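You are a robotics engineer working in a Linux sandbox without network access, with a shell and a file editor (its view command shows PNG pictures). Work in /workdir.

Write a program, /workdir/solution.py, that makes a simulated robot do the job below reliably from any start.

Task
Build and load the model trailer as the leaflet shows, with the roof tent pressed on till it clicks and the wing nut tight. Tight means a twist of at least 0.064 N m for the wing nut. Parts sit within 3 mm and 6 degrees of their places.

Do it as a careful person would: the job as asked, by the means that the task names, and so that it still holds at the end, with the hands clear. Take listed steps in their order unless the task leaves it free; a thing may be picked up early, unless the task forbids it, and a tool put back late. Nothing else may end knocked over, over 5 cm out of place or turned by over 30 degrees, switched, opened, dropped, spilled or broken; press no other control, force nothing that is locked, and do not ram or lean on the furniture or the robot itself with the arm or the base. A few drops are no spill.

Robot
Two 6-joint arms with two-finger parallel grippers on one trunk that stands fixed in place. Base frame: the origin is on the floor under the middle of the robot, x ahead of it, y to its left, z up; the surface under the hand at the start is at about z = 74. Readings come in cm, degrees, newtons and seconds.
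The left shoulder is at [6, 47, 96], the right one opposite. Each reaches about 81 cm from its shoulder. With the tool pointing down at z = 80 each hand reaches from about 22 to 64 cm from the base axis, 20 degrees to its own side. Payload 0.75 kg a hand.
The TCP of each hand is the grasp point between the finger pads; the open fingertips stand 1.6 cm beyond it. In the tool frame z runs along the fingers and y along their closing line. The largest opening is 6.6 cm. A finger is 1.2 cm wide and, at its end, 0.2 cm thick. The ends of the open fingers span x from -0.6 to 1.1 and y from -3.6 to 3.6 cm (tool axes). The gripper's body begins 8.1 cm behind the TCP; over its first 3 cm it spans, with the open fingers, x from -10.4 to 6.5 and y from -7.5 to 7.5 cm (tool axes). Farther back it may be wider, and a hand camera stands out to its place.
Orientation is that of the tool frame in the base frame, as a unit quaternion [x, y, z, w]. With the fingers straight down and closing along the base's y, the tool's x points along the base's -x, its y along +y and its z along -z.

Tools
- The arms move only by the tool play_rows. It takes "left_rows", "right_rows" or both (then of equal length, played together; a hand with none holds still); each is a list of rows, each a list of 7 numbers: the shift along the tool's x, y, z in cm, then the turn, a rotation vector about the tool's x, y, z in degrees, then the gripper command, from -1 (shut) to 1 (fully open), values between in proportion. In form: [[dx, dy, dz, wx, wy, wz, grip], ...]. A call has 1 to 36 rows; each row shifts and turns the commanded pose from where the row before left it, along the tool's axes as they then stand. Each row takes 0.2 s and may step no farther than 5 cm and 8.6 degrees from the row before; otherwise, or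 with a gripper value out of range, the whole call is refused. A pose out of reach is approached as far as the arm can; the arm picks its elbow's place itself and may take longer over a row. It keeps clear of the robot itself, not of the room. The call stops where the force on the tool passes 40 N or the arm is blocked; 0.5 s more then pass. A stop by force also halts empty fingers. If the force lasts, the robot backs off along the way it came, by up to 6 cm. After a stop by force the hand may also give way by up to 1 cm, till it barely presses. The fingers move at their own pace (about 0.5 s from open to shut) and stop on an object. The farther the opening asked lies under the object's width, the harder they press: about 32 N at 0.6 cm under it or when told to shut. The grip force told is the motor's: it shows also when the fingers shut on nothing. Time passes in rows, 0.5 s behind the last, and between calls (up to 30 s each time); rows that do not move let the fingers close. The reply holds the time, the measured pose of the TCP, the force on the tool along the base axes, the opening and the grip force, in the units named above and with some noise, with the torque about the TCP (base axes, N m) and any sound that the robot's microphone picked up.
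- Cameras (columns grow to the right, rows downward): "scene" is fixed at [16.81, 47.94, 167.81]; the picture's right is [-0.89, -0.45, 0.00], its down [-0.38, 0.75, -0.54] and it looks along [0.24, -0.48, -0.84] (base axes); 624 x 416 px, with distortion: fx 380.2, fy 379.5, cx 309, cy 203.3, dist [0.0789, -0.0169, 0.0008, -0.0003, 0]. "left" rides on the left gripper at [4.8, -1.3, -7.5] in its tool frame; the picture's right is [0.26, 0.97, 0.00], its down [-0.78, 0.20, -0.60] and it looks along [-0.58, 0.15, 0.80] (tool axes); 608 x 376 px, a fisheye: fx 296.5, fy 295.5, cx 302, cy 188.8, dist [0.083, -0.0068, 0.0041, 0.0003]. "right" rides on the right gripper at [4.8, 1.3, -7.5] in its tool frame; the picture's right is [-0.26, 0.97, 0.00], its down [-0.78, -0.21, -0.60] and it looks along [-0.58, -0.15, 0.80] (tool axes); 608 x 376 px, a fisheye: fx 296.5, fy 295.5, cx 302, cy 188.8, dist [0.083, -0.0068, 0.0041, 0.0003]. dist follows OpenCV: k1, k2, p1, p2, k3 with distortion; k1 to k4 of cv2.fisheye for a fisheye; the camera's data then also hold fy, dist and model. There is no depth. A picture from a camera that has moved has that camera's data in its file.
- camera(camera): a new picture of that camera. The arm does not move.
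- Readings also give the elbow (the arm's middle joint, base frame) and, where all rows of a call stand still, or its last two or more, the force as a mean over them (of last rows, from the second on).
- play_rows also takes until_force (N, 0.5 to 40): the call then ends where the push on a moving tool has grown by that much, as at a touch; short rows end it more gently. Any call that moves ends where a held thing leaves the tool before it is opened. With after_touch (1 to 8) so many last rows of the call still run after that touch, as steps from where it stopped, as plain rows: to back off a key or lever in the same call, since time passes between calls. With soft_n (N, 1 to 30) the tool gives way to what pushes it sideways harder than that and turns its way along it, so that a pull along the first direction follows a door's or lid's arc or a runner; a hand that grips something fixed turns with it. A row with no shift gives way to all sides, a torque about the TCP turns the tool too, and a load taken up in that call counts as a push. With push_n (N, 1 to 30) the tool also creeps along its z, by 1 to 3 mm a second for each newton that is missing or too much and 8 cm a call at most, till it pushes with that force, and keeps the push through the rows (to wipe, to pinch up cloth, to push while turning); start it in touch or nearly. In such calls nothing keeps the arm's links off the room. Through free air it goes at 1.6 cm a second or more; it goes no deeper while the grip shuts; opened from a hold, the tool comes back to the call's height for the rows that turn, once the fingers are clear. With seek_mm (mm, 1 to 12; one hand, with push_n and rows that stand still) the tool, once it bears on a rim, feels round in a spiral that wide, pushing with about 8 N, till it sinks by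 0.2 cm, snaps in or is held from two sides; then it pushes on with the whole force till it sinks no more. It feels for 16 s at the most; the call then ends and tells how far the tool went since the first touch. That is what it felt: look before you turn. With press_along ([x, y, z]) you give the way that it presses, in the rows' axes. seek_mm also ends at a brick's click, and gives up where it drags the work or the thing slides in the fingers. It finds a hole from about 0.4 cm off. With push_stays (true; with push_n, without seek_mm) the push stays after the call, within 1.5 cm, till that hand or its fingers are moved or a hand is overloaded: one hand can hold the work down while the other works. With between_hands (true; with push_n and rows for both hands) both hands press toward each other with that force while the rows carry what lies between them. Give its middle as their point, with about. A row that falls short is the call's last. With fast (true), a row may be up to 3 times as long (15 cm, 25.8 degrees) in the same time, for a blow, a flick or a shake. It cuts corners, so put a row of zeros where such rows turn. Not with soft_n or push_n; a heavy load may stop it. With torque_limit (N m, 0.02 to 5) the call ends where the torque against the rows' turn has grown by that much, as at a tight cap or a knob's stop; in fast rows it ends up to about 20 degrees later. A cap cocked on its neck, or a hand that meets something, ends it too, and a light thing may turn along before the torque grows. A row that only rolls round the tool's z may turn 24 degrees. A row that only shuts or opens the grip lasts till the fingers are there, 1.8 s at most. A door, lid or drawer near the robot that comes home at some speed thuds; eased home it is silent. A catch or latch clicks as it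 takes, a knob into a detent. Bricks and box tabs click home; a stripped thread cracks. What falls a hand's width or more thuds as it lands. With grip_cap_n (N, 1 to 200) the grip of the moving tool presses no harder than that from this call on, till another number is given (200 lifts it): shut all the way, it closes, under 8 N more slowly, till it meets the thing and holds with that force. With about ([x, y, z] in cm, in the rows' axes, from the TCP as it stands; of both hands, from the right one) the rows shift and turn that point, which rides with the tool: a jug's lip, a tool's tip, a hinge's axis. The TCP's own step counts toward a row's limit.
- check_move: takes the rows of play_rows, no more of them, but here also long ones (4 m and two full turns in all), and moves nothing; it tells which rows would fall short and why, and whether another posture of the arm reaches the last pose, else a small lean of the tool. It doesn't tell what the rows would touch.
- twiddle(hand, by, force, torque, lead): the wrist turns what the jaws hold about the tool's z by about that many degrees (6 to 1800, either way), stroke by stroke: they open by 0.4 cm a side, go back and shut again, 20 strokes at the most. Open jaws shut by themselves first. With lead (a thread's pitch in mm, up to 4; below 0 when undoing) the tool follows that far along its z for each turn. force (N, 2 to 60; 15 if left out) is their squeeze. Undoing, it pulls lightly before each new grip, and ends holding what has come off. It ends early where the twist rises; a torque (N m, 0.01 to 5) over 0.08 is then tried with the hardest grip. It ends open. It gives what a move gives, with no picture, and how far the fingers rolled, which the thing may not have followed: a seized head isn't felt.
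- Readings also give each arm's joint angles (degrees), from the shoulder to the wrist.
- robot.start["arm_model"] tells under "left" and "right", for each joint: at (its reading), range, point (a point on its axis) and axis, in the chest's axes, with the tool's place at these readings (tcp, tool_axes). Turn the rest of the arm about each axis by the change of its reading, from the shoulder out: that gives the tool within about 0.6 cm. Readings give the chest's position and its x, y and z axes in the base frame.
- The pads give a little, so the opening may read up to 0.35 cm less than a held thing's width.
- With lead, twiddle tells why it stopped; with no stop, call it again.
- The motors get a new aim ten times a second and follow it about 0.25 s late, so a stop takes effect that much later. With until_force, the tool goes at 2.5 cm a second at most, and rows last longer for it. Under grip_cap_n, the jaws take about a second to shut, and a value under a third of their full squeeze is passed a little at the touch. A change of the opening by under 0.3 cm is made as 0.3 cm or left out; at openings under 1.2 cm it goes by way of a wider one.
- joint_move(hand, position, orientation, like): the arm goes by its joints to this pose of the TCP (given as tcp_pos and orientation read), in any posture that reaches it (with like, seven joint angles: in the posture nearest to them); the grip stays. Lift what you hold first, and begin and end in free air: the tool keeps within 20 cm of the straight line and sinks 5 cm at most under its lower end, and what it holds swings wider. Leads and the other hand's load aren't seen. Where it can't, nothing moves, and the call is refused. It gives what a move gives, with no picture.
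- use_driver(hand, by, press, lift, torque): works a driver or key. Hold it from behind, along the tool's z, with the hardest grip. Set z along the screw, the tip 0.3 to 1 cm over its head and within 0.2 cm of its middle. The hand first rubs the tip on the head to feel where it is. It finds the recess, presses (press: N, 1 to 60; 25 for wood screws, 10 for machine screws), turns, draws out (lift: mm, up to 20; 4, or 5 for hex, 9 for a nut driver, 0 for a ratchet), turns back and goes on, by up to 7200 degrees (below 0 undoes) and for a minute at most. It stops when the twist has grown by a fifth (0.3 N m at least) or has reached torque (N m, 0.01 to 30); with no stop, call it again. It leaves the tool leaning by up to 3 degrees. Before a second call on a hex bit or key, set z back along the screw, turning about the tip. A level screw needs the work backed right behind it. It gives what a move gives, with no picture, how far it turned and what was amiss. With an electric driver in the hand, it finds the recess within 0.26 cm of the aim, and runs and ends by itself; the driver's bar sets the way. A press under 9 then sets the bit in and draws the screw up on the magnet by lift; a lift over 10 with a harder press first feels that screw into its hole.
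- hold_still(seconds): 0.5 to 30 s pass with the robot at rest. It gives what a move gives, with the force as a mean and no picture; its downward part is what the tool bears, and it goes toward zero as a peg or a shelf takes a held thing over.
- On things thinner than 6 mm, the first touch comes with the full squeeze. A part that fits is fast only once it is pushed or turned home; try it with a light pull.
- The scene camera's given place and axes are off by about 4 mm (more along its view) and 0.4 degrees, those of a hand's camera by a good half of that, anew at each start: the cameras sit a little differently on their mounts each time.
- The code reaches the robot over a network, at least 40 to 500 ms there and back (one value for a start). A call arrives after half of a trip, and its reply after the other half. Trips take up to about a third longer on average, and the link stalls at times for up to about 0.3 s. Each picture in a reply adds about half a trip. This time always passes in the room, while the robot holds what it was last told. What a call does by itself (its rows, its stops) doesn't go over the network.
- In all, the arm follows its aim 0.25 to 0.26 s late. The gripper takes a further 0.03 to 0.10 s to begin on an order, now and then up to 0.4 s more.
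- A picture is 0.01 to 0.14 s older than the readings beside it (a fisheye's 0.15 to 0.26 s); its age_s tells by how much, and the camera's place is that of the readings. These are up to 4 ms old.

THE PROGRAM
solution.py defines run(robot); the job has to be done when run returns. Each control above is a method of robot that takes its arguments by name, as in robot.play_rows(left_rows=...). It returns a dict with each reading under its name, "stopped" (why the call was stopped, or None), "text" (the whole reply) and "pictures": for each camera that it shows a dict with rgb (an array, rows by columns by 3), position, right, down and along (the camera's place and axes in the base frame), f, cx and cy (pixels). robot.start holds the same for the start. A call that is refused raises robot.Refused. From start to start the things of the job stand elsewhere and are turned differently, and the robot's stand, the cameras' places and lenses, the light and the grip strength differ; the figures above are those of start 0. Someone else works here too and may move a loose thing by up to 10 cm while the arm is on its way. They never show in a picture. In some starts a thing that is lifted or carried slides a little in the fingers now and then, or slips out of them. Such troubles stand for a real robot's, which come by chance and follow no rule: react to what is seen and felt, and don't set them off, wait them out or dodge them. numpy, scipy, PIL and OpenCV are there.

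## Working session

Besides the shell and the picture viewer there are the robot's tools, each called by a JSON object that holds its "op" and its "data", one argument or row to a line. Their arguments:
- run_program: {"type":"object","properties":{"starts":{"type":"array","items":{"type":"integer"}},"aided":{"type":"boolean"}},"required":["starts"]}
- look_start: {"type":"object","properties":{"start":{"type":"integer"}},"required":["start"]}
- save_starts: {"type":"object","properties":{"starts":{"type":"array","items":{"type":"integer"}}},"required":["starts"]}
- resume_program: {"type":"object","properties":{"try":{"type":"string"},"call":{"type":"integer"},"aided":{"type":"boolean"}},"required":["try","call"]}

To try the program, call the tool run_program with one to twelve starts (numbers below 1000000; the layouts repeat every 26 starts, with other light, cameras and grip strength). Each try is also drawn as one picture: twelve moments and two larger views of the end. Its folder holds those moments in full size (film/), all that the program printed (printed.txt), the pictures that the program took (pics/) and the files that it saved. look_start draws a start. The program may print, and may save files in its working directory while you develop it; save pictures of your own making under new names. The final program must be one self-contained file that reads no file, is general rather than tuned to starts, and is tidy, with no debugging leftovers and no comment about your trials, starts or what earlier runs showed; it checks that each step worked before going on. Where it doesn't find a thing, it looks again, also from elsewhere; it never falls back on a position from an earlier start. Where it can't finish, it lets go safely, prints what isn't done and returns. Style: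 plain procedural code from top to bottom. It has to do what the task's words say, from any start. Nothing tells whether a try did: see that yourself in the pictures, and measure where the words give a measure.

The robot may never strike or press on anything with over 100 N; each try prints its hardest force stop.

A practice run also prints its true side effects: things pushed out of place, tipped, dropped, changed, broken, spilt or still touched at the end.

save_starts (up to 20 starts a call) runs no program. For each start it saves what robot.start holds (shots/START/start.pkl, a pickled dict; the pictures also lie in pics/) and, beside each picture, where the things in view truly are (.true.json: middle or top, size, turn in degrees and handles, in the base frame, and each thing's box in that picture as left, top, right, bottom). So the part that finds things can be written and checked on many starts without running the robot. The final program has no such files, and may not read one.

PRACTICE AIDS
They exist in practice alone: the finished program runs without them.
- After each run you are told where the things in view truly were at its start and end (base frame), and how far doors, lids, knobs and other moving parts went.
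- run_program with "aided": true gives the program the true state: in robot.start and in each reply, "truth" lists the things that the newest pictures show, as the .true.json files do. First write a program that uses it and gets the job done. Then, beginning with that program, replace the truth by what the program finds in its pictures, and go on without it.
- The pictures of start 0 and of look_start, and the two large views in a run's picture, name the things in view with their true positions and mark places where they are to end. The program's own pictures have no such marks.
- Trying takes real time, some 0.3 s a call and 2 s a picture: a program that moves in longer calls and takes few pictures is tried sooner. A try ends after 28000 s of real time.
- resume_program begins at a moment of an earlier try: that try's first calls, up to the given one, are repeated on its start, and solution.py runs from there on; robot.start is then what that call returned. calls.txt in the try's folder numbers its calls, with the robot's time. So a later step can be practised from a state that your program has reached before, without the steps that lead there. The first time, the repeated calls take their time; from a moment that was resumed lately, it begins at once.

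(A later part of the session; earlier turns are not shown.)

```bash
cd /workdir; cat src/45_space.py src/50_sight.py
```

```text
# ---------------------------------------------------------------------------------------------
# Free space: a map of how high things stand, against which the hand and its load are checked.
# ---------------------------------------------------------------------------------------------
CELL, MAP_CORNER, MAP_SIZE = 0.1, np.array([10, -75]), (900, 1500)
MARGINS = (0.1, 0.3, 0.6, 1.2, 2.0)
TRUNK_FRONT, TRUNK_TOP = 16, 84


def skin(solids, spacing):
    """Points spread over the surfaces of convex solids."""
    points = []
    for corners in solids:
        for a, b, c in corners[ConvexHull(corners).simplices]:
            n = int(max(np.linalg.norm([b - a, c - a, c - b], axis=1)) / spacing * 1.5) + 1
            i, j = np.nonzero(np.add.outer(np.arange(n + 1), np.arange(n + 1)) <= n)
            points.append(a + np.outer(i, b - a) / n + np.outer(j, c - a) / n)
    points = np.concatenate([*solids, *points])
    return points[np.unique(np.round(points / spacing), axis=0, return_index=True)[1]]


def gripper_model():
    """The fingers as the camera sees them, and surface points of a finger and of the gripper's body."""
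    finger = finger_solids(1)
    tip, root = skin([np.concatenate(finger)], 0.25), skin(finger, 0.6)
    body = [block(-2.2, 2.2, -7.5, 7.5, -10.2, -7.0), block(3.6, 6.5, -3.6, 3.6, -11, -6.8),
            block(-10.4, 6.5, -3.2, 3.2, -15, -9.6), block(-3.5, 3.5, -3.5, 3.5, -24, -9.6)]
    return {"fingers": {side: make_shape(finger_solids(side)) for side in SIDES},
            "finger": np.vstack([tip[tip[:, 2] > -2], root[root[:, 2] < -2]]), "body": skin(body, 1.2)}


def height_map(job, without=()):
    """For each of the margins, the height of the things when they are grown by that margin."""
    heights = np.full(MAP_SIZE, job["board"]["pose"][2, 3] - BOARD_THICK, np.float32)
    heights[:round((TRUNK_FRONT - MAP_CORNER[0]) / CELL)] = TRUNK_TOP
    solids = [carry(thing["pose"], solid) for thing in job["things"] for solid in thing["shape"]["solids"]
              if thing["pose"] is not None and thing["name"] not in without]
    for solid in sorted(solids, key=lambda solid: solid[:, 2].max()):
        cells = np.round((solid[:, 1::-1] - MAP_CORNER[::-1]) / CELL).astype(np.int32)
        cv2.fillConvexPoly(heights, cv2.convexHull(cells), float(solid[:, 2].max()))
    grown, kernels = [], [cv2.getStructuringElement(kind, (3, 3)) for kind in (cv2.MORPH_CROSS, cv2.MORPH_RECT)]
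    for step in range(1, round(MARGINS[-1] / CELL) + 1):
        heights = cv2.dilate(heights, kernels[step % 2])
        if round(step * CELL, 2) in MARGINS:
            grown.append(heights + step * CELL)
    return grown


def headroom(heights, points):
    """How far the lowest of the points lies above a height map."""
    cells = np.clip(np.round((points[:, :2] - MAP_CORNER) / CELL).astype(int), 0, np.array(MAP_SIZE) - 1)
    return (points[:, 2] - heights[cells[:, 0], cells[:, 1]]).min()


def finger_points(job, *openings):
    finger = job["gripper"]["finger"]
    return np.vstack([(finger + (0, opening / 2, 0)) * (1, side, 1) for side in SIDES for opening in openings])


def clearance(job, space, pose, fingers):
    """0 if the hand at this pose would touch something, up to 3 with ample room."""
    fingers, body = carry(pose, fingers), carry(pose, job["gripper"]["body"])
    level = 0
    while level < 3 and headroom(space[level], fingers) > 0 and headroom(space[level + 2], body) > 0:
        level += 1
    return level


def within_reach(hand, pose):
    """The pose, drawn level toward the shoulder as far as the arm needs it."""
    wrist = pose[:3, 3] - HAND_LENGTH * pose[:3, 2] - SHOULDERS[hand]
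    allowed = np.sqrt(max(59.5**2 - wrist[2] ** 2, 1)) / np.hypot(wrist[0], wrist[1])
    return frame((*wrist[:2] * min(0, allowed - 1), 0)) @ pose


def travel_path(job, hand, goal):
    """Joint angles of the lowest way to a pose that keeps well above everything: up, across, down."""
    arm, start = job["arms"][hand], tool_pose(job, hand)
    load = arm["load"]
    heights = height_map(job, [load["name"]] if load else [])[-1]
    points = [finger_points(job, arm["width"], arm["opening"])[::5], job["gripper"]["body"][::2]]
    points = np.vstack(points + ([carry(arm["hold"], load["skin"])] if load else []))
    ends = []
    for pose in (start, goal):
        rise = max(0.0, -headroom(heights, carry(pose, points)) + 0.3)
        ends.append(within_reach(hand, raised(pose, rise)) if rise else pose)
    for level in min(end[2, 3] for end in ends) + np.arange(0, 30, 2.0):
        up, over = (within_reach(hand, raised(end, level - end[2, 3])) if level > end[2, 3] else end for end in ends)
        across = swing_path(hand, arm_joints(hand, up), arm_joints(hand, over))
        if all(headroom(heights, carry(arm_pose(hand, joints), points)) > -0.3 for joints in across):
            break
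    corners = [(start, ends[0]), (ends[0], up), None, (over, ends[1]), (ends[1], goal)]
    return [joints for pair in corners if pair is None or gap(*pair)[0] > 0.05
            for joints in (line_path(hand, *pair) if pair else across)]


def travel(job, hand, goal):
    """Takes a hand to a pose, after the other one has made way."""
    other = HANDS[hand == "left"]
    if not job["arms"][other]["parked"]:
        park(job, other)
    job["arms"][hand]["parked"] = False
    return follow(job, hand, travel_path(job, hand, goal))


def pointing(yaw, lean=0.0, toward=0.0):
    """The tool pointing down, then leaning toward a bearing. At yaw 0 its camera faces away from the robot."""
    return turn(2, toward) @ turn(1, -lean) @ turn(2, yaw - toward) @ turn(1, 180)


def park(job, hand):
    side = 1 if hand == "left" else -1
    job["arms"][hand]["parked"] = True
    return follow(job, hand, travel_path(job, hand, frame((32, 42 * side, 100)) @ pointing(0)))


# ---------------------------------------------------------------------------------------------
# Looking: pictures from the hands, and the errors of the cameras and joints.
# ---------------------------------------------------------------------------------------------


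def camera_frame(picture):
    axes = np.array([picture["right"], picture["down"], picture["along"]]).T
    return frame(picture["position"], Rotation.from_matrix(axes).as_matrix())


def seen_from(pose, origin, doubt):
    """A doubt given in the frame origin, as a doubt in the frame pose."""
    m = adjoint(inverse(pose) @ origin)
    return m @ doubt @ m.T


def measure_mount(job, hand, picture):
    """Where the camera truly sits on the tool, from how the open fingers show in its picture."""
    arm = job["arms"][hand]
    told = inverse(arm_pose(hand, arm["read"])) @ camera_frame(picture)
    marks = [(line + (0, side * arm["width"] / 2, 0), normal) for side in SIDES for line, normal in finger_model(side)[1]]
    screens = [block(0, 0.1, 0, 0.1, -30, -29)]
    doubt = seen_from(np.eye(4), told, spread(0.17, 0.17, 0.3, 0.17, 0.17, 0.17))
    fit = fit_pose(make_view(picture, told), make_shape([], marks, screens, 0.1), np.eye(4), doubt)
    return inverse(fit["pose"]) @ told if fit["match"] > 0.5 else told


def aim_view(job, view):
    """Sets a hand view's camera and fingers by the present calibration."""
    arm = job["arms"][view["by"]]
    view["tool"] = arm_pose(view["by"], view["read"] + arm["offsets"])
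    view["camera"] = view["tool"] @ arm["mount"]
    view["hand"] = [(job["gripper"]["fingers"][side], view["tool"] @ frame((0, side * view["width"] / 2, 0)), 0.1)
                    for side in SIDES]
    return view


def take_view(job, hand):
    arm = job["arms"][hand]
    picture = job["robot"].camera(camera=hand)["pictures"][hand]
    return aim_view(job, {**make_view(picture, None), "by": hand, "read": arm["read"], "width": arm["width"]})


def look_pose(job, hand, point, distance, yaw, lean=0.0, toward=0.0, lowest=0.0):
    """An easy pose near the wished one from which the point shows between the fingertips, or None."""
    mount = job["arms"][hand]["mount"]
    ahead = mount[:3, 3] + unit((-0.38, -0.08 * mount[1, 3], 1)) * distance
    wish = pointing(yaw, lean, toward)
    turns = np.array([pointing(yaw + more, tilt, bearing) for more in (0, -30, 30, -60, 60)
                      for tilt in range(0, 56, 5) for bearing in range(0, 360, 30)])
    poses = frame(point) @ turns @ frame(-ahead)
    change = np.arccos(np.clip((np.einsum("nij,ij->n", turns, wish) - 2) / 2, -1, 1))
    costs = np.where(poses[:, 2, 3] > lowest, strain(hand, poses) + 2 * change, np.inf)
    space, fingers = height_map(job), finger_points(job, WIDE_OPEN)
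    for k in np.argsort(costs)[:60]:
        if costs[k] < np.inf and clearance(job, space, raised(poses[k], -2), fingers) == 3:
            return poses[k]
    return None


def find_board(picture, height):
    """The board's rough pose, from where the scene picture shows wood with plain table round it."""
    cell, corner = 0.5, np.array([0, -80])
    x, y = np.meshgrid(corner[0] + cell * np.arange(220), corner[1] + cell * np.arange(320), indexing="ij")
    local = carry(inverse(camera_frame(picture)), np.stack([x, y, np.full(x.shape, height)], -1))
    ground = cv2.remap(picture["rgb"], to_pixels(picture, local).astype(np.float32), None, cv2.INTER_LINEAR) + 4.0
    warmth, light = np.log(ground[..., 0] / ground[..., 2]), ground.max(2)
    lit = light > 0.45 * np.percentile(light, 95)
    table, wood = np.percentile(warmth[lit], (20, 95))
    evidence = (np.clip((2 * warmth - table - wood) / (0.5 * (wood - table)), -1, 1) * lit).astype(np.float32)
    best = (-np.inf, None)
    u, v = np.meshgrid(*[cell * np.arange(-100, 101)] * 2, indexing="ij")
    for yaw in np.arange(-40, 40.1, 2):
        c, s = np.cos(np.radians(yaw)), np.sin(np.radians(yaw))
        beyond = np.maximum(np.abs(c * u + s * v) - BOARD_HALF[0], np.abs(c * v - s * u) - BOARD_HALF[1])
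        pattern = np.select([beyond < -3, beyond < 0, beyond < 3], [0.3, 1, -1], 0).astype(np.float32)
        scores = cv2.filter2D(evidence, -1, pattern, borderType=cv2.BORDER_CONSTANT)
        at = np.unravel_index(scores.argmax(), scores.shape)
        if scores[at] > best[0]:
            best = (scores[at], flat(x[at], y[at], height, yaw))
    return best[1]


def calibrate(job, sightings):
    """Finds the joint offsets and the poses of the board and trailer that agree best with all sightings."""
    def poses_of(values):
        return {"board": flat(*values[12:16]), "trailer": flat(*values[16:18], values[14] + DECK_HEIGHT, values[18])}

    def misfit(values):
        poses, out = poses_of(values), [values[:12] / np.tile((1, 1, 1, 3, 3, 3), 2), (values[12:] - first[12:]) / 10]
        for view, name, seen, weight in sightings:
            offsets = values[6:12] if view["by"] == "right" else values[:6]
            camera = arm_pose(view["by"], view["read"] + offsets) @ job["arms"][view["by"]]["mount"]
            miss = weight @ to_twist(inverse(camera @ seen) @ poses[name])
            out.append(miss / (1 + miss @ miss / 40) ** 0.25)
        return np.concatenate([*out, [(values[14] - TABLE_HEIGHT - BOARD_THICK) / 0.3]])

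    board, trailer = job["board"]["pose"], job["trailer"]["pose"]
    first = np.r_[(*(job["arms"][hand]["offsets"] for hand in HANDS),
                   board[:3, 3], yaw_of(board), trailer[:2, 3], yaw_of(trailer))]
    values = least_squares(misfit, first, max_nfev=12).x
    job["arms"]["left"]["offsets"], job["arms"]["right"]["offsets"] = values[:6], values[6:12]
    for name, pose in poses_of(values).items():
        job[name]["pose"] = pose


def wrist_doubt(view, pose, shift, angle):
    """The doubt about a thing's pose that comes from the arm which holds the camera."""
    return seen_from(pose, view["tool"] @ frame((0, 0, -HAND_LENGTH / 2)), spread(*[shift] * 3, *[angle] * 3))


def sighting(view, name, fit):
    """A thing's pose as the camera saw it, with the weight that this deserves."""
    noise = np.linalg.inv(fit["info"] / 6 + 1e-4 * np.eye(6)) + wrist_doubt(view, fit["pose"], 0.07, 0.12)
    return view, name, inverse(view["camera"]) @ fit["pose"], np.linalg.cholesky(np.linalg.inv(noise)).T


def blockers(job, *without):
    """The known things that may hide something."""
    return [(thing["shape"], thing["pose"], 0.1) for thing in job["things"]
            if thing["pose"] is not None and not any(thing is other for other in without)]
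```

```bash
cd /workdir; cat src/55_find.py
```

```text
# ---------------------------------------------------------------------------------------------
# Finding things.
# ---------------------------------------------------------------------------------------------
FOUND, SURELY_FOUND, GRID = 0.4, 0.7, 0.3
ROUND = ("bottle", "wheel")
GREY, GREEN = ((0, 0), (0.05, -0.12)), ((-0.04, -0.25), (-0.02, -0.6))
TINTS = {  # the palest and the fullest look of each part's colour, as log(red / green) and log(blue / green)
    "tank": ((-0.2, 0.17), (-0.65, 0.48)), "can": ((0.35, -0.04), (1.2, -0.2)), "chest": ((0.18, -0.7), (0.32, -1.8)),
    "bottle": ((0.42, -0.65), (0.75, -1.35)), "mudguard": GREEN, "side": GREEN, "end": GREEN,
    "cooler": ((0, 0), (0.08, -0.17)), "wheel": GREY, "rack": GREY, "hoop": ((0, 0), (0.2, -0.35)),
    "tent": ((0.08, -0.25), (0.25, -0.7)), "nut": ((0.12, -0.4), (0.5, -1.2))}
LIGHTNESS = {"cooler": (0.15, 9), "wheel": (-9, -0.8), "rack": (-9, -0.8), "nut": (-1.1, 9)}
ON_SIDE, ON_END, UPSIDE_DOWN = turn(0, 90), turn(1, 90), turn(0, 180)
OTHER_RESTS = {"tank": (ON_SIDE, ON_END), "cooler": (ON_SIDE, ON_END, UPSIDE_DOWN), "chest": (ON_SIDE, ON_END),
               "can": (ON_SIDE, ON_END), "bottle": (ON_SIDE,), "mudguard": (ON_SIDE, UPSIDE_DOWN), "side": (ON_SIDE,),
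               "end": (ON_SIDE,), "hoop": (ON_SIDE,), "rack": (), "wheel": (ON_SIDE,), "tent": (ON_SIDE, UPSIDE_DOWN),
               "nut": (ON_SIDE, UPSIDE_DOWN)}


def colours_of(view):
    """For each pixel log(red / green), log(blue / green), and its lightness against the usual one."""
    if "colours" not in view:
        logs = np.log(cv2.blur(view["lens"]["rgb"], (3, 3)) + np.float32(6))
        usual = np.percentile(logs[::4, ::4, 1], 70)
        view["colours"] = np.dstack([logs[..., ::2] - logs[..., 1:2], logs[..., 1] - usual]).astype(np.float32)
    return view["colours"]


def suits(colours, kind):
    """How well colours suit a kind of part, washed out by glare or not."""
    chroma, (pale, full) = colours[..., :2], np.array(TINTS[kind], np.float32)
    share = np.clip((chroma - pale) @ (full - pale) / ((full - pale) @ (full - pale)), 0, 1)
    tint = np.exp(-((chroma - pale - share[..., None] * (full - pale)) ** 2).sum(-1) / (2 * 0.08**2))
    if kind == "nut":
        tint = np.maximum(tint, np.clip(8 * colours[..., 2] - 1.5, 0, 1))
    dark, light = LIGHTNESS.get(kind, (-9, 9))
    return tint * np.clip(1 - 3.5 * np.maximum(dark - colours[..., 2], colours[..., 2] - light), 0.1, 1)


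def surface_pixels(view, thing, pose, others):
    """Pixels that the thing would fill."""
    points = thing["skin"][np.random.default_rng(0).permutation(len(thing["skin"]))[:60]]
    points = carry(pose, 0.9 * points + 0.1 * points.mean(0))
    pixels = to_pixels(view["lens"], carry(inverse(view["camera"]), points))
    return pixels[in_picture(view, pixels) & ~hidden(points, view["camera"][:3, 3], [*view["hand"], *others])]


def rough_poses(view, thing, guesses, radius, keep, others=()):
    """Slides each guess over the table, up to radius each way, and gives those that best meet the picture."""
    found, tint = [], suits(colours_of(view), thing["kind"]) if thing["kind"] in TINTS else None
    for guess in guesses:
        index = visible_edges(view, thing["shape"], guess, others)
        if len(index) < 12:
            continue
        index = index[np.random.default_rng(0).permutation(len(index))[:200]]
        pixels, normals, weights, motion = project_edges(view, thing["shape"], guess, index)
        motion = motion[:, :, :3] @ guess[:2, :3].T
        width = np.clip(np.ptp(pixels, axis=0).max() / 24, 1.2, 3)
        steps = np.arange(-radius, radius + 1e-6, max(radius / 14, 0.85 * width / np.abs(motion).max((1, 2)).mean()))
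        shifts = np.stack(np.meshgrid(steps, steps), -1).reshape(-1, 2)
        scores = nearness(view, pixels, normals, motion, shifts, width) @ weights / (weights.sum() + 3)
        if tint is not None:
            at = (surface_pixels(view, thing, guess, others) + (shifts @ motion.mean(0).T)[:, None]).astype(int)
            scores *= 0.2 + tint.take(at[..., 1] * tint.shape[1] + at[..., 0], mode="clip").sum(1) / (at.shape[1] + 1)
        found.append((scores.max(), frame((*shifts[scores.argmax()], 0)) @ guess))
    best = []
    for score, pose in sorted(found, key=lambda entry: -entry[0]):
        if len(best) < keep and all(np.dot(gap(pose, other), (1, 0.07)) > 1 for _, other in best):
            best.append((score, pose))
    return best


def on_trailer(job):
    return [thing for thing in job["things"] if thing["seat"] is not None]


def move_trailer(job, pose):
    for thing in on_trailer(job):
        thing["pose"] = pose @ thing["seat"]


def loaded_trailer(job):
    return joined([(thing["shape"], thing["seat"]) for thing in on_trailer(job)])


def find_large(view, shape, middle, reach, others):
    """The best fit of a large level shape within reach of a pose, or None."""
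    steps = np.arange(-reach, reach + 1, 5)
    guesses = [frame((x, y, 0)) @ middle @ turn(2, yaw) for x in steps for y in steps for yaw in (-6, -2, 2, 6)]
    fits = [fit_pose(view, shape, pose, wrist_doubt(view, pose, 0.6, 2.5) + spread(1, 1, 0.1, 0.1, 0.1, 3), others)
            for _, pose in rough_poses(view, {"kind": None, "shape": shape}, guesses, 3.5, 3, others)]
    trace("  large", [(round(fit["match"], 2), round(fit["count"])) for fit in fits])
    fits = [fit for fit in fits if fit["match"] > 0.55 and fit["count"] > 150]
    return max(fits, key=lambda fit: fit["match"], default=None)


def ground_height(job, points):
    """The height of the board or table under each point."""
    board = job["board"]["pose"]
    on_board = (np.abs(carry(inverse(board), points)[..., :2]) < BOARD_HALF).all(-1)
    return board[2, 3] - BOARD_THICK * ~on_board


def rested(job, thing, pose):
    """The pose, raised or lowered until the thing touches the board or table."""
    points = carry(pose, thing["skin"])
    return raised(pose, (ground_height(job, points) - points[:, 2]).max())


def rest_guesses(job, thing, spot, rest):
    """Ways in which a thing may lie at a spot on one of its sides, also leaning on the board's edge."""
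    middle, size = thing["skin"].mean(0), np.ptp(thing["skin"], axis=0).max()
    board = job["board"]["pose"]
    local = carry(inverse(board), (*spot, 0))[:2]
    beyond = np.abs(local) - BOARD_HALF
    outward = yaw_of(board) + (90 * np.sign(local[1]) if beyond[1] > beyond[0] else 180 * (local[0] < 0))
    tilts = (0, min(18, 70 / size)) if -1.5 < beyond.max() < size / 2 + 1.5 else (0,)
    upright = rest[2, 2] > 0.9
    span = 1 if upright and thing["kind"] in ROUND else 180 if abs(rest[2, 2]) > 0.9 and thing["kind"] != "rack" else 360
    return [rested(job, thing, flat(*spot, 0, outward) @ turn(1, tilt) @ turn(2, yaw) @ rest @ frame(-middle))
            for tilt in tilts for yaw in np.arange(0, span, np.clip(90 / size, 6, 20))]


def table_grid(job):
    """Points over the board and the table round it, about as high as the middles of loose parts."""
    x, y = np.meshgrid(np.arange(-22.5, 34, GRID), np.arange(-54, 54, GRID), indexing="ij")
    return np.stack([x, y, np.full(x.shape, 0.4)], -1)


def from_above(job, view):
    """A view's colours and edges on the table's grid, and how well it shows each cell."""
    if "above" not in view:
        grid, back = table_grid(job), inverse(view["camera"])
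        free = np.ones(view["gx"].shape[:2], np.uint8)
        for shape, pose, _ in view["hand"]:
            for solid in shape["solids"]:
                local = carry(back @ pose, (solid[:, None] + solid[::2]).reshape(-1, 3) / 2)
                cv2.fillConvexPoly(free, cv2.convexHull(to_pixels(view["lens"], local).astype(np.int32)), 0)
        local = carry(back @ job["board"]["pose"], grid)
        pixels, ranges = to_pixels(view["lens"], local).astype(np.float32), np.linalg.norm(local, axis=2)
        steep = (view["camera"][2, 3] - job["board"]["pose"][2, 3]) / ranges
        free = cv2.remap(cv2.erode(free, np.ones((9, 9), np.uint8)), pixels, None, cv2.INTER_NEAREST)
        strength = np.sqrt((view["gx"] ** 2 + view["gy"] ** 2).sum(2)) / view["floor"]
        edges = cv2.blur(np.clip(strength / 5 - 0.3, 0, 1), (3, 3))
        off_rim = np.abs((np.abs(grid[..., :2]) - BOARD_HALF).max(2)) > 0.7
        view["above"] = (cv2.remap(colours_of(view), pixels, None, cv2.INTER_LINEAR),
                         cv2.remap(edges, pixels, None, cv2.INTER_LINEAR) * off_rim,
                         (free * (local[..., 2] > 1) * steep**3 * 30 / np.maximum(ranges, 20)).astype(np.float32))
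    return view["above"]


def spot_scores(job, thing, views):
    """For each cell of the grid, how much the views show of the thing's colour with edges that nothing known explains."""
    grid, back = table_grid(job), inverse(job["board"]["pose"])
    solids = [carry(back @ pose, solid) for shape, pose, _ in blockers(job, thing) for solid in shape["solids"]]
    total, weight = 0, 0.3
    for view in views:
        colours, edges, share = from_above(job, view)
        eye, free = carry(back, view["camera"][:3, 3]), np.ones(share.shape, np.uint8)
        for solid in solids[1:]:
            cast = eye + (solid - eye) * (eye[2] - grid[0, 0, 2]) / np.maximum(eye[2] - solid[:, 2:], 2)
            cv2.fillConvexPoly(free, cv2.convexHull(((cast - grid[0, 0])[:, 1::-1] / GRID).astype(np.int32)), 0)
        free = cv2.erode(free, np.ones((5, 5), np.uint8)) * (share > 0)
        evidence = suits(colours, thing["kind"]) * np.minimum(1, 4 * cv2.blur(edges * free, (7, 7)))
        total, weight = total + share * free * evidence, weight + share * free
    size = np.ptp(thing["skin"], axis=0).max()
    scores = cv2.GaussianBlur((total / weight).astype(np.float32), (0, 0), min(1.4, 0.25 * size) / GRID)
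    length = int(3 * size / GRID)
    return scores - np.maximum(cv2.blur(scores, (length, 1)), cv2.blur(scores, (1, length)))


def likely_spots(job, thing, views, count):
    scores, grid, spots = spot_scores(job, thing, views), carry(job["board"]["pose"], table_grid(job)), []
    least = max(0.015, 0.15 * scores.max())
    while len(spots) < count and scores.max() > least:
        spots.append(grid[np.unravel_index(scores.argmax(), scores.shape)])
        scores[np.linalg.norm(grid - spots[-1], axis=2) < 3] = 0
    return spots


def agree(job, thing, pose, doubt, views):
    """Fits a pose to several views in turn. Gives a score of how well they bear it out, and the pose."""
    hits, edges, tints, others = 0, 6, [0.5], blockers(job, thing)
    for view in views:
        slack = wrist_doubt(view, pose, 0.1, 0.25)
        fit = fit_pose(view, thing["shape"], pose, doubt + slack, others)
        if fit["count"] == 0:
            continue
        hits, edges = hits + fit["count"] / (1 + 0.015 * fit["strayed"] ** 2), edges + fit["count"] / fit["match"]
        at = surface_pixels(view, thing, fit["pose"], others).astype(int)
        tints += list(suits(colours_of(view)[at[:, 1], at[:, 0]], thing["kind"]))
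        info = np.linalg.inv(np.linalg.inv(fit["info"] / 4 + 1e-4 * np.eye(6)) + slack)
        doubt = np.linalg.inv(np.linalg.inv(doubt) + info)
        pose = pose @ from_twist(doubt @ info @ to_twist(inverse(pose) @ fit["pose"]))
        if hits < 0.4 * (edges - 6):
            break
    return hits / edges * min(1, 0.6 + np.mean(tints)), pose


def best_views(job, thing, point, views, count):
    """The views that show the space round a point best."""
    cloud = point + 1.5 * unit(np.random.default_rng(0).normal(size=(30, 3))) * (1, 1, 0.2)
    scores = []
    for view in views:
        local = carry(inverse(view["camera"]), cloud)
        shown = in_picture(view, to_pixels(view["lens"], local), 8) & (local[:, 2] > 1)
        shown &= ~hidden(cloud, view["camera"][:3, 3], view["hand"] + blockers(job, thing))
        distance = np.linalg.norm(local[0])
        scores.append(shown.mean() ** 2 * 30 / max(18, distance) * (view["camera"][2, 3] - point[2]) / distance)
    return [views[k] for k in np.argsort(scores)[::-1][:count] if scores[k] > 0.2]


def doubt_about(thing, pose, shift, angle):
    """The doubt about a thing that rests somewhere, given for shifts along the table and turns on it."""
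    middle = frame(carry(pose, thing["skin"].mean(0)))
    return spinless(thing, seen_from(pose, middle, spread(shift, shift, 0.6 * shift, 0.7 * angle, 0.7 * angle, angle)))


def spinless(thing, doubt):
    """The doubt, less any turn of a round thing about its own axis."""
    keep = np.diag([1, 1, 1, 1, 1, 0.01 if thing["kind"] in ROUND else 1])
    return keep @ doubt @ keep


def locate(job, thing, views, spots):
    """Searches the views for a loose thing at some spots. Gives a score and its pose, or None for that."""
    best, others, radius = (FOUND, None), blockers(job, thing), 0.6 + 0.35 * np.ptp(thing["skin"], axis=0).max()
    for rests, count in (([np.eye(4)], len(spots)), (OTHER_RESTS[thing["kind"]], 4)):
        for spot in spots[:count]:
            near = best_views(job, thing, spot, views, 3)
            guesses = [guess for rest in rests for guess in rest_guesses(job, thing, spot[:2], rest)]
            for _, pose in rough_poses(near[0], thing, guesses, radius, 3, others) if near else ():
                pose = rested(job, thing, pose)
                score, pose = agree(job, thing, pose, doubt_about(thing, pose, 0.35, 7), near)
                score -= 0.2 * max(0, abs(rested(job, thing, pose)[2, 3] - pose[2, 3]) - 0.3) + 0.04 * (1 - pose[2, 2])
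                trace("   try", thing["name"], pose[2, :3], len(near), score, to_twist(inverse(job["board"]["pose"]) @ pose))
                best = max(best, (score, pose), key=lambda entry: entry[0])
                if score < 0.3:
                    break
            if best[0] > SURELY_FOUND:
                return best
    return best


SURVEY = (  # hand, what to look at, a point on it, distance, and the tool's yaw, lean and bearing of lean
    ("right", "trailer", (0, 0, 0), 25, 0, 0, 0), ("right", "trailer", (0, -2, 0), 21, -60, 30, 0),
    ("right", "board", (-12, -30, 0), 27, -90, 30, 90), ("right", "trailer", (0, -2, 0), 21, 90, 20, 90),
    ("right", "board", (6, -38, 0), 28, 90, 30, -90), ("right", "board", (-8, -42, 0), 27, 120, 30, -60),
    ("right", "trailer", (0, 0, 0), 21, 160, 25, 0),
    ("left", "trailer", (0, 11, 0), 27, -50, 15, -50), ("left", "trailer", (0, 13, 0), 21, -130, 35, -30),
    ("left", "board", (-12, 40, 0), 27, -120, 30, 60), ("left", "board", (-12, 30, 0), 30, -90, 30, 90),
    ("left", "board", (6, 44, 0), 27, -90, 15, 90), ("left", "board", (-12, 22, 0), 30, 0, 15, 180),
    ("left", "trailer", (0, 14, 0), 21, 40, 30, -70), ("left", "board", (0, 22, 0), 30, 90, 30, -90),
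    ("left", "board", (18, 38, 0), 27, 130, 30, -50), ("left", "board", (16, 26, 0), 27, 130, 30, -30))
HOLDERS = {"side 1": (-12.5, -10.05, 1.33, 90), "side 2": (-12.5, 10.95, 1.33, 90), "end 1": (-13, -27.55, 1.33, 90),
           "end 2": (-8, -27.55, 1.33, 90), "hoop 1": (-3, -25.54, 1.33, 90), "hoop 2": (1.8, -25.54, 1.33, 90),
           "rack 1": (10.53, -29.05, 1.08, 0)}
SEARCH_ORDER = ("tank", "chest", "can", "bottle", "mudguard", "wheel", "cooler", "tent", "side", "end", "hoop", "rack", "nut")


def sightings_in(job, view, shapes, known, slack):
    """Sightings of the trailer and the board: known ones are fitted near their poses, others searched for."""
    out = []
    for name, shape in shapes.items():
        pose = job[name]["pose"]
        others = [(shapes[other], job[other]["pose"], 0.1) for other in known if other != name]
        if name in known:
            doubt = wrist_doubt(view, pose, slack, 2.3 * slack) + spread(slack, slack, 0.05, 0.1, 0.1, slack)
            fit = fit_pose(view, shape, pose, doubt, others)
        else:
            fit = find_large(view, shape, pose, 5, others) if known or name == "trailer" else None
        trace("  sighting", name, *((fit["match"], fit["count"], fit["strayed"], to_twist(inverse(pose) @ fit["pose"])) if fit else ()))
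        if fit and fit["match"] > 0.5 and fit["count"] > 60:
            out.append(sighting(view, name, fit))
    return out


def survey(job):
    """Looks over the table with both hands and calibrates the arms by it. Gives the views, or None."""
    board, trailer = job["board"], job["trailer"]
    board["pose"] = find_board(job["robot"].start["pictures"]["scene"], TABLE_HEIGHT + BOARD_THICK)
    trailer["pose"] = raised(board["pose"], DECK_HEIGHT)
    stock = [(thing["shape"], flat(*HOLDERS[thing["name"]])) for thing in job["things"] if thing["name"] in HOLDERS]
    shapes = {"trailer": trailer["shape"], "board": joined([(board["shape"], np.eye(4)), *stock])}
    views, sightings = [], []
    for hand, name, point, distance, *bearing in SURVEY:
        pose = look_pose(job, hand, carry(job[name]["pose"], point), distance, *bearing, lowest=TABLE_HEIGHT + 16)
        if pose is None or not travel(job, hand, pose):
            continue
        views.append(take_view(job, hand))
        count = sum(view["by"] == hand and seen == "trailer" for view, seen, _, _ in sightings)
        known = {seen for _, seen, _, _ in sightings} if count else set()
        sightings += sightings_in(job, views[-1], shapes, known, 0.7 / max(1, count))
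        calibrate(job, sightings)
        trace("survey", hand, [name for other, name, _, _ in sightings if other is views[-1]], job["arms"][hand]["offsets"], to_twist(board["pose"]), to_twist(inverse(board["pose"]) @ trailer["pose"]))
    if len({(view["by"], seen) for view, seen, _, _ in sightings}) < 4:
        return None
    sightings = [found for view in views for found in sightings_in(job, aim_view(job, view), shapes, shapes, 0.12)]
    calibrate(job, sightings)
    trace("calibrated", len(sightings), *(arm["offsets"] for arm in job["arms"].values()), to_twist(board["pose"]), to_twist(inverse(board["pose"]) @ trailer["pose"]))
    return [aim_view(job, view) for view in views]


def find_parts(job, views):
    """Checks that the holders hold their parts, and searches the views for all other parts."""
    held = [thing for thing in job["things"] if thing["name"] in HOLDERS]
    for part in held:
        part["pose"] = job["board"]["pose"] @ flat(*HOLDERS[part["name"]])
    for part in held:
        near = best_views(job, part, carry(part["pose"], part["skin"].mean(0)), views, 3)
        poses = [part["pose"] @ turn(2, yaw) for yaw in (0, 180)[:1 + (part["kind"] == "rack")]]
        fits = [agree(job, part, pose, doubt_about(part, pose, 0.15, 1.2), near) for pose in poses]
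        score, pose = max(fits, key=lambda fit: fit[0])
        trace("holder", part["name"], score, to_twist(inverse(poses[0]) @ pose))
        part["pose"] = pose if score > FOUND else None
    for kind in SEARCH_ORDER:
        for part in job["things"]:
            if part["kind"] == kind and part["pose"] is None:
                score, part["pose"] = locate(job, part, views, likely_spots(job, part, views, 8 if kind == "nut" else 3))
                trace("found", part["name"], score, part["pose"] is not None and to_twist(part["pose"]))
```

```bash
cd /workdir; cat src/60_plan.py src/80_steps.py src/90_job.py dev/tail.py
```

```text
# ---------------------------------------------------------------------------------------------
# Planning: which hand takes a part how, and where it sets it down on the way if it has to.
# ---------------------------------------------------------------------------------------------
FINGERTIP = np.array([0.4, 0, 1.66])
HAND_CORNERS = np.array([(-0.1, 0, 1.66), (0.92, 0, 1.66), (6.9, 0, -6.3), (-10.8, 0, -9.1)])
ACROSS_X, ACROSS_Y, ACROSS_Z = [turn(2, 90)], [np.eye(4)], [turn(0, 90)]
ALL_ROUND = [turn(2, angle) for angle in range(0, 180, 15)]
GRIPS = {  # closing lines, the width there, points to hold, how far the fingertips go past them, and a cost
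    "tank": [(ACROSS_Y, 4.2, [(0, 0, 1.85)], 0.3, 0), (ACROSS_X, 5.6, [(0, 0, 1.85)], 0.3, 0.4)],
    "cooler": [(ACROSS_Y, 4.1, [(0, 0, 1.9)], 0.3, 0), (ACROSS_X, 5.5, [(0, 0, 1.9)], 0.3, 0.4)],
    "chest": [(ACROSS_Y, 3.45, [(0, 0, 1.65)], 0.25, 0), (ACROSS_X, 5.8, [(0, 0, 1.65)], 0.25, 0.6)],
    "can": [(ACROSS_Y, 1.58, [(0, 0, 2.6)], 0.2, 0), (ACROSS_X, 3.36, [(0, 0, 2.5), (0, 0, 1.2)], 0.1, 0.1),
            (ACROSS_Z, 4.47, [(0, 0, 2.23)], 0.15, 0.5)],
    "bottle": [(ALL_ROUND, 2.16, [(0, 0, 2.2), (0, 0, 1.2)], 0.3, 0), (ACROSS_Z, 4.38, [(0, 0, 2.19)], 0.3, 0.5)],
    "mudguard": [(ACROSS_Y, 2.6, [(0, 0, 2.05)], 0.5, 0)],
    "side": [(ACROSS_Y, 0.56, [(x, 0, 1.7) for x in (0, -2, 2, -4, 4, -6.7, 6.7)], 0.5, 0)],
    "end": [(ACROSS_Y, 0.56, [(x, 0, z) for x in (0, -1.6, 1.6, -4, 4)], 0.5, cost) for z, cost in ((1.7, 0), (2.3, 0.3))],
    "hoop": [(ACROSS_Y, 0.86, [(x, 0, 6.9) for x in (0, -1.8, 1.8, -5.2, 5.2)], 0.7, 0),
             (ACROSS_X, 0.86, [(x, 0, 4.8) for x in (-5.6, 5.6)], 0.1, 0.6)],
    "rack": [(ACROSS_X, 0.45, [(x, y, 0.85) for x in (-5.07, 5.07) for y in (0, -2.2, 2.2)], 0.45, 0)],
    "wheel": [(ALL_ROUND, 5.66, [(0, 0, 1.1)], 0.35, 0)],
    "tent": [(ACROSS_Y, 5.18, [(0, 0, 1.45)], 0.35, 0)],
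    "nut": [(ACROSS_X, 3.02, [(0, 0, 1.1)], 0.65, 0), (ACROSS_X, 3.02, [(0, 0, 1.3)], 0.2, 1.5),
            (ACROSS_Y, 1.26, [(0, 0, 0.6)], 0.25, 1.0)]}
LET_GO = {"mudguard": 0.5}
CRAMPED = (np.inf, 1.0, 0.3, 0.0)
PLAY_TO_TAKE, PLAY_TO_LEAVE, RELAY_COST = 0.8, 0.4, 2.0
STRIP = -18.9  # the middle of the strip of table in front of the board


def grasps_of(kind):
    """The tool's frames in the part's frame, with the widths that they hold and their costs."""
    leans, tip = np.r_[-60:61:5, 70:291:10], FINGERTIP * (0.25 if kind == "nut" else 1, 1, 1)
    entries = [(frame(point) @ line @ turn(2, flip) @ turn(1, 180 + lean) @ frame((0, 0, depth) - tip),
                width, cost + 0.1 * np.hypot(*point[:2]))
               for lines, width, points, depth, cost in GRIPS[kind]
               for line in lines for flip in (0, 180) for point in points for lean in leans]
    return dict(zip(("poses", "widths", "costs"), map(np.array, zip(*entries))))


def hold_costs(poses, part):
    """For each pose of a part, each hand and each grasp: how hard it is to hold the part so and lift it."""
    poses, grasps = np.array(poses), part["grasps"]
    tools = poses[:, None] @ grasps["poses"]
    lean = np.degrees(np.arccos(np.clip(-tools[..., 2, 2], -1, 1)))
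    bottoms = (poses[:, 2, :3] @ part["skin"].T).min(1) + poses[:, 2, 3]
    usable = (lean < 56) & (np.abs(tools[..., 2, 1]) < 0.45)
    usable &= (tools[..., 2, :3] @ HAND_CORNERS.T).min(2) + tools[..., 2, 3] > bottoms[:, None] + 0.1
    costs = np.full((len(HANDS), *lean.shape), np.inf)
    for k, hand in enumerate(HANDS):
        costs[k, usable] = (strain(hand, tools[usable]) + strain(hand, raised(tools[usable], 3))) / 2
    return (costs + (lean / 45) ** 2 + grasps["costs"] / 2).transpose(1, 0, 2)


def likenesses(part, pose):
    """The poses in which a part looks and fits the same."""
    step = 15 if part["kind"] in (*ROUND, "nut") else 360 if part["kind"] == "rack" else 180
    return [pose @ turn(2, angle) for angle in range(0, 360, step)]


def relay_poses(job, part, space):
    """Free poses for a part, upright or lying as it does now: some where both hands reach, some near it."""
    board, up = job["board"]["pose"], part["pose"][2, :3]
    lanes = np.r_[np.arange(-12.5, 13, 1.5), [] if part["kind"] in ROUND else STRIP]
    spots = carry(board, [(x, y, 0) for x in lanes for y in np.arange(-38.5, 39, 1.5)])
    spots[:, 2] = ground_height(job, spots)
    shared = np.max([np.linalg.norm((spots - SHOULDERS[hand])[:, :2], axis=1) for hand in HANDS], axis=0)
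    near = np.linalg.norm(spots - part["pose"][:3, 3], axis=1) + 99 * (spots[:, 2] < board[2, 3])
    rests = [] if part["kind"] in ("side", "end", "hoop") else [np.eye(4)]
    if up[2] < 0.7:
        axis = np.eye(3)[np.abs(up).argmax()] * np.sign(up[np.abs(up).argmax()])
        rests.append(frame(rotation=Rotation.align_vectors([(0, 0, 1)], [axis])[0].as_matrix()))
    poses = []
    for rest in rests:
        rest = rest @ frame(-part["skin"].mean(0))
        rest = raised(rest, -carry(rest, part["skin"])[:, 2].min())
        turned = [turn(2, yaw_of(board) + yaw) @ rest for yaw in range(0, 360, 15)]
        outlines = [carry(pose, part["skin"][::3]) * (1, 1, 0) for pose in turned]
        for order, count in ((shared, 4), (near, 2)):
            taken = []
            for spot in spots[np.argsort(order)]:
                level = 2 if spot[2] == board[2, 3] else 0
                if any(np.linalg.norm(spot - other) < 4 for other in taken) or headroom(space[level], spot[None]) < -0.7:
                    continue
                free = [frame(spot) @ pose for pose, outline in zip(turned, outlines)
                        if headroom(space[level], spot + outline) > -0.7 and ground_height(job, spot + outline).min() == spot[2]]
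                poses, taken = poses + free, taken + [spot] * bool(free)
                if len(taken) == count:
                    break
    return poses


def plan_move(job, part, place):
    """The first leg of the cheapest way of a part to its place, as a dict, or None if there is no way."""
    grasps, space = part["grasps"], height_map(job, [part["name"]])
    goals = likenesses(part, raised(place, LET_GO.get(part["kind"], 0)))
    poses = [part["pose"], *goals, *relay_poses(job, part, space)]
    costs, first = hold_costs(poses, part), 1 + len(goals)
    for hand, grasp in part["failed"]:
        costs[0, HANDS.index(hand), np.linalg.norm(grasps["poses"] - grasp, axis=(1, 2)) < 0.4] += 0.7
    costs[1:first] *= 1.5
    checked = np.zeros(costs.shape[::2], bool)
    while True:
        values = [np.r_[np.inf, np.zeros(len(goals)), np.full(len(poses) - first, np.inf)]]
        for _ in range(2):
            onward = (costs + values[-1][:, None, None]).min(0)
            values.append(np.r_[values[0][:first], (costs[first:] + onward).min((1, 2)) + RELAY_COST])
        node, legs, unchecked = 0, [], set()
        for value in values[::-1]:
            onward = costs + value[:, None, None]
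            totals = costs[node] + onward.min(0)
            ranked = [(node, onward[:, hand, grasp].argmin(), hand, grasp, totals[hand, grasp])
                      for hand, grasp in zip(*np.unravel_index(np.argsort(totals, axis=None)[:40], totals.shape))
                      if totals[hand, grasp] < np.inf]
            if not ranked:
                return None
            legs.append(ranked[0])
            if not checked[ranked[0][:2], ranked[0][3]].all():
                unchecked |= {(end, grasp) for *ends, _, grasp, _ in ranked for end in ends if not checked[end, grasp]}
            node = ranked[0][1]
            if node < first:
                break
        if not unchecked:
            _, node, hand, grasp, cost = legs[0]
            return {"hand": HANDS[hand], "grasp": grasps["poses"][grasp], "width": grasps["widths"][grasp],
                    "goal": poses[node], "last": node < first, "cost": cost}
        for node, grasp in unchecked:
            opening = grasps["widths"][grasp] + (PLAY_TO_LEAVE if 0 < node < first else PLAY_TO_TAKE)
            fingers = finger_points(job, min(WIDE_OPEN, opening))
            costs[node, :, grasp] += CRAMPED[clearance(job, space, poses[node] @ grasps["poses"][grasp], fingers)]
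            checked[node, grasp] = True
# ---------------------------------------------------------------------------------------------
# The steps of the job.
# ---------------------------------------------------------------------------------------------
BRACKET, BRACKET_WIDTH = (-8.2, 3.3, -2.05), 1.36


def reach_cost(job, stand, steps):
    """How hard the places of some steps are to reach with the trailer at a stand."""
    total = 0
    for kind, _, place, _ in steps:
        costs = hold_costs([stand @ flat(*place)], named(job, kind)[0])[0]
        total += min(9, costs.min() if kind in ("can", "bottle") else costs[1].min())
    return total


def best_stand(job, home, steps):
    """The free pose near its first one in which the trailer is easiest to work on."""
    space, points = height_map(job, [thing["name"] for thing in on_trailer(job)])[2], job["trailer"]["skin"]
    options = [(x, y, yaw) for x in (0, -3, -4.3, -5.2) for y in (0, -1, -2) for yaw in (5, 0, -10, -20)]
    stands = [(frame((x, y, 0)) @ home @ turn(2, yaw), 0.02 * abs(yaw) + 0.5 * (np.hypot(x, y) > 4.8) + 0.8 * any((x, y, yaw)))
              for x, y, yaw in options]
    stands = [(stand, cost) for stand, cost in stands if headroom(space, carry(raised(stand, 0.8), points)) > 0]
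    return min(stands, key=lambda entry: entry[1] + reach_cost(job, entry[0], steps), default=(home,))[0]


def draw_trailer(job, stand):
    """Slides the trailer to a stand by its near mudguard bracket."""
    hand, trailer = "right", job["trailer"]
    grasps = np.array([frame(BRACKET) @ pointing(yaw, lean, 0) @ frame((0, 0, 0.7) - FINGERTIP)
                       for yaw in (0, 180) for lean in range(0, 40, 5)])
    for _ in range(4):
        distance, angle = gap(trailer["pose"], stand)
        trace("draw", distance, angle, to_twist(inverse(stand) @ trailer["pose"]))
        if distance < 0.9 and angle < 4:
            return
        costs = strain(hand, trailer["pose"] @ grasps) + strain(hand, stand @ grasps) + 3 * (1 + grasps[:, 2, 2])
        grasp = grasps[costs.argmin()]
        job["arms"][hand]["opening"] = WIDE_OPEN
        travel(job, hand, backed(trailer["pose"] @ grasp, 9))
        if not sight_trailer(job, look(job, hand), "trailer", 0.4):
            continue
        set_opening(job, hand, BRACKET_WIDTH + 0.9)
        glide(job, hand, backed(trailer["pose"] @ grasp, 3.2), 1.5)
        if not sight_trailer(job, look(job, hand), "trailer", 0.1) or not close_on(job, hand, trailer["pose"] @ grasp, BRACKET_WIDTH):
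            continue
        hold = inverse(tool_pose(job, hand)) @ trailer["pose"]
        glide(job, hand, stand @ inverse(hold), 0.7, free=False)
        trace("  drawn", to_twist(inverse(stand) @ tool_pose(job, hand) @ hold), job["arms"][hand]["width"], job["reply"][hand + "_wrist_force"])
        move_trailer(job, tool_pose(job, hand) @ hold)
        glide(job, hand, tool_pose(job, hand), free=False)
        set_opening(job, hand, BRACKET_WIDTH + 0.8)
        withdraw(job, hand, 10)
        view = look(job, hand)
        if not sight_trailer(job, view, "trailer", 0.8):
            fit = find_trailer(job, view, trailer["pose"], 0)
            move_trailer(job, fit["pose"] if fit else trailer["pose"])


def seated(job, hand, part, seat, carrier):
    """Looks whether a part that the hand has just left sits at its seat, and notes it if so."""
    view, trailer = look(job, hand), job["trailer"]
    if not sight_trailer(job, view, carrier, 0.2):
        return False
    part["pose"] = trailer["pose"] @ seat
    if not sight(job, view, part, 0.15, 2):
        return False
    aside, low, high = misses(part, part["pose"], trailer["pose"] @ seat)
    trace("  seated?", aside, low, high, to_twist(inverse(trailer["pose"] @ seat) @ part["pose"]))
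    if aside > 0.3 or high > 0.3:
        return False
    part["seat"] = seat
    return True


def fit_part(job, kind, carrier, place, depth):
    """Brings a part of this kind to its place. False if that can't be done."""
    trailer = job["trailer"]
    loose = [part for part in named(job, kind) if part["seat"] is None]
    part = min(loose, key=lambda part: np.inf if part["pose"] is None else gap(part["pose"], trailer["pose"] @ flat(*place))[0])
    for _ in range(8):
        if part["pose"] is None and not search(job, part):
            return False
        move = plan_move(job, part, trailer["pose"] @ flat(*place))
        if move is None:
            trace("NO PLAN", part["name"])
            return False
        hand, seat = move["hand"], raised(inverse(trailer["pose"]) @ move["goal"], -LET_GO.get(kind, 0))
        trace("MOVE", part["name"], hand, move["last"], move["cost"], move["width"], "lean", 180 - tilt_of(part["pose"] @ move["grasp"]), 180 - tilt_of(move["goal"] @ move["grasp"]), move["grasp"][:3, 3], move["goal"][:3, 3], job["reply"]["time"])
        if not take(job, part, move):
            continue
        if not move["last"]:
            if not set_down(job, hand, move["goal"]):
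                search(job, part)
            continue
        done = insert(job, hand, seat, carrier, depth)
        if not holding(job, hand):
            search(job, part)
            continue
        if kind == "nut":
            return True
        if kind == "tent" and done:
            play(job, hand, [job["arms"][hand]["aim"]] * 10, push_n=25, press_along=[float(v) for v in -tool_pose(job, hand)[2, :3]])
            trace("  pressed", job["reply"]["text"][:600], to_twist(inverse(trailer["pose"] @ seat) @ tool_pose(job, hand) @ job["arms"][hand]["hold"]))
            job["arms"][hand]["aim"] = arm_pose(hand, job["arms"][hand]["read"])
        if not done:
            trace("INSERT FAILED")
            return False
        let_go(job, hand, PLAY_TO_LEAVE)
        if seated(job, hand, part, seat, carrier):
            return True
    return False
# ---------------------------------------------------------------------------------------------
# The job.
# ---------------------------------------------------------------------------------------------
MODELS = {"board": board_model, "trailer": trailer_model, "mudguard": mudguard_model, "tank": tank_model,
          "cooler": cooler_model, "chest": chest_model, "can": can_model, "bottle": bottle_model,
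          "side": side_model, "end": end_model, "hoop": hoop_model, "rack": rack_model, "wheel": wheel_model,
          "tent": tent_model, "nut": nut_model}
STEPS = (  # the leaflet: each part, what carries it, its place on the trailer (x, y, z, yaw) and how deep it enters there
    ("mudguard", "trailer", (8, -1, -1.8, 90), 1.06), ("mudguard", "trailer", (-8, -1, -1.8, 90), 1.06),
    ("tank", "trailer", (0, 5.6, 0, 0), 0.5), ("cooler", "trailer", (0, 0, 0, 0), 0.5),
    ("chest", "trailer", (0, -5.6, 0, 0), 0.5), ("can", "trailer", (2.7, 12.7, -0.6, 90), 0.5),
    ("can", "trailer", (-2.7, 12.7, -0.6, 90), 0.5), ("bottle", "trailer", (0, 15, -0.6, 0), 0.65),
    ("side", "trailer", (5.6, 0, 0, 90), 1.1), ("side", "trailer", (-5.6, 0, 0, 90), 1.1),
    ("end", "trailer", (0, 9.4, 0, 0), 1.1), ("end", "trailer", (0, -9.4, 0, 0), 1.1),
    ("hoop", "trailer", (0, 9.4, 0, 0), 1.1), ("hoop", "trailer", (0, -9.4, 0, 0), 1.1),
    ("rack", "hoop", (0, 0, 7.33, 0), 1.0), ("wheel", "rack", (0, -5.22, 7.63, 0), 3.15),
    ("tent", "rack", (0, 3.7, 7.63, 90), 0.5), ("nut", "rack", (0, -5.22, 9.85, 0), 0.93))


def new_job(robot):
    job = {"robot": robot, "reply": robot.start, "gripper": gripper_model(), "things": [],
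           "arms": {hand: new_arm(robot.start, hand) for hand in HANDS}}
    for kind, model in MODELS.items():
        shape = make_shape(*model(), 0.6 if kind == "board" else 0.3)
        points = None if kind == "board" else skin(shape["solids"], 0.5)
        grasps = grasps_of(kind) if kind in GRIPS else None
        for number in range(2 if kind in ("mudguard", "can", "side", "end", "hoop") else 1):
            job["things"].append({"name": f"{kind} {number + 1}", "kind": kind, "shape": shape, "skin": points,
                                  "grasps": grasps, "pose": None, "failed": [], "seat": None})
    job["board"], job["trailer"] = job["things"][:2]
    job["trailer"]["seat"] = np.eye(4)
    for hand in HANDS:
        job["arms"][hand]["mount"] = measure_mount(job, hand, robot.start["pictures"][hand])
    return job


def run(robot):
    job = new_job(robot)
    find_parts(job, survey(job))
    job["home"] = job["trailer"]["pose"]
    build(job, 0)


def build(job, first):
    for number, step in enumerate(STEPS):
        if number < first:
            continue
        checkpoint(job, number)
        if number == 0:
            job["stand"] = best_stand(job, job["home"], STEPS[1:])
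            easy = reach_cost(job, job["stand"], STEPS[:1]) < 1.2
            draw_trailer(job, job["stand"] if easy else best_stand(job, job["home"], STEPS[:1]))
        if number == 1:
            draw_trailer(job, job["stand"])
        if not fit_part(job, *step):
            print("Not done:", step[0], number)
            return
    checkpoint(job, len(STEPS))


# ---- development harness (not part of the final program) ----
import pickle as _pickle, time as _time, traceback as _traceback
np.set_printoptions(suppress=True, linewidth=220, precision=2)
_state = {"calls": 0, "t0": _time.time(), "robot": 0.0}


_trace_file = open("trace.txt", "a")


def trace(*items):
    print(f"[{_state['calls']}]", *(f"{x:.2f}" if isinstance(x, (float, np.floating)) else x for x in items), flush=True, file=_trace_file)


def _slim(reply):
    out = dict(reply)
    out["pictures"] = {k: {a: b for a, b in p.items() if a != "rgb"} for k, p in (reply.get("pictures") or {}).items()}
    return out


class _Log:
    def __init__(self, robot):
        self.robot, self.start, self.Refused = robot, robot.start, robot.Refused
        self.file = open("log.pkl", "wb")
        _pickle.dump(("start", {}, _slim(robot.start)), self.file)

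    def __getattr__(self, name):
        def call(**arguments):
            t = _time.time()
            reply = getattr(self.robot, name)(**arguments)
            _state["robot"] += _time.time() - t
            _state["calls"] += 1
            _pickle.dump((name, arguments, {**_slim(reply), "real": _time.time() - t}), self.file)
            self.file.flush()
            if reply["stopped"] or "out of reach" in reply["text"] or "ound" in reply["text"].replace("round", ""):
                trace("NOTE", name, [line for line in reply["text"].split("\n") if not line.startswith(("left", "right", "chest", "time"))])
            return reply
        return call


def shown(view, shape, fit, label):
    with open("fits.pkl", "ab") as f:
        _pickle.dump({"call": _state["calls"], "label": label, "by": view["by"], "camera": view["camera"], "tool": view["tool"], "width": view["width"],
                      "pose": fit["pose"], "match": fit["match"], "count": fit["count"],
                      "things": {t["name"]: (t["pose"], t["seat"]) for t in _state["job"]["things"]}}, f)


_new_job = new_job


def new_job(robot):
    _state["job"] = _new_job(robot)
    return _state["job"]


def checkpoint(job, label):
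    kept = {k: v for k, v in job.items() if k not in ("robot", "gripper", "things", "board", "trailer", "reply")}
    kept["arms"] = {h: {**a, "load": a["load"] and a["load"]["name"]} for h, a in job["arms"].items()}
    kept["poses"] = {t["name"]: (t["pose"], t["seat"]) for t in job["things"]}
    kept["label"] = label
    with open(f"ck_{_state['calls']}.pkl", "wb") as f:
        _pickle.dump(kept, f)
    trace("CHECKPOINT", label, "time", job["reply"]["time"], "real", _time.time() - _state["t0"])


_run = run


def run(robot):
    print("began", _time.strftime("%H:%M:%S"))
    try:
        _run(_Log(robot))
    except Exception:
        print(_traceback.format_exc()[-400:]); trace(_traceback.format_exc())
    print("ended", _time.strftime("%H:%M:%S"), "calls", _state["calls"], "real", round(_time.time() - _state["t0"]), "in robot", round(_state["robot"]), "cpu", round(_time.process_time()))


def resumed(robot, run, call):
    """the job as it stood after this call of an earlier try"""
    import glob
    d = "/workdir/runs/" + run
    log = []
    with open(d + "/log.pkl", "rb") as f:
        while True:
            try: log.append(_pickle.load(f))
            except EOFError: break
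    n = max(k for k in (int(p.split("_")[-1][:-4]) for p in glob.glob(d + "/ck_*.pkl")) if k <= call)
    kept = _pickle.load(open(f"{d}/ck_{n}.pkl", "rb"))
    global measure_mount
    measure_mount, start = lambda *a: None, robot.start
    robot.start = {**log[0][2]}
    job = new_job(robot)
    robot.start = start
    poses = kept.pop("poses")
    job.update(kept)
    for t in job["things"]:
        t["pose"], t["seat"] = poses[t["name"]]
    for a in job["arms"].values():
        a["load"] = a["load"] and next(t for t in job["things"] if t["name"] == a["load"])
    for name, k, reply in log[1:call + 1]:
        if name != "camera":
            job["reply"] = reply
    for name, k, reply in log[n + 1:call + 1]:
        if name != "camera":
            for h in HANDS:
                for row in k.get(h + "_rows", []):
                    job["arms"][h]["aim"] = job["arms"][h]["aim"] @ from_twist(np.array(row[:6]))
                    job["arms"][h]["opening"] = 3.3 * (row[6] + 1)
            note_reply(job, reply)
    if call > n:
        with open(d + "/fits.pkl", "rb") as f:
            while True:
                try: fit = _pickle.load(f)
                except EOFError: break
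                if n < fit["call"] <= call:
                    for t in job["things"]:
                        t["pose"], t["seat"] = fit["things"][t["name"]]
                        if fit["label"] == "load " + t["name"]:
                            job["arms"][fit["by"]].update(load=t, hold=inverse(fit["tool"]) @ fit["pose"], held=fit["width"], parked=False)
                    job["arms"][fit["by"]]["parked"] = False
    return job
```

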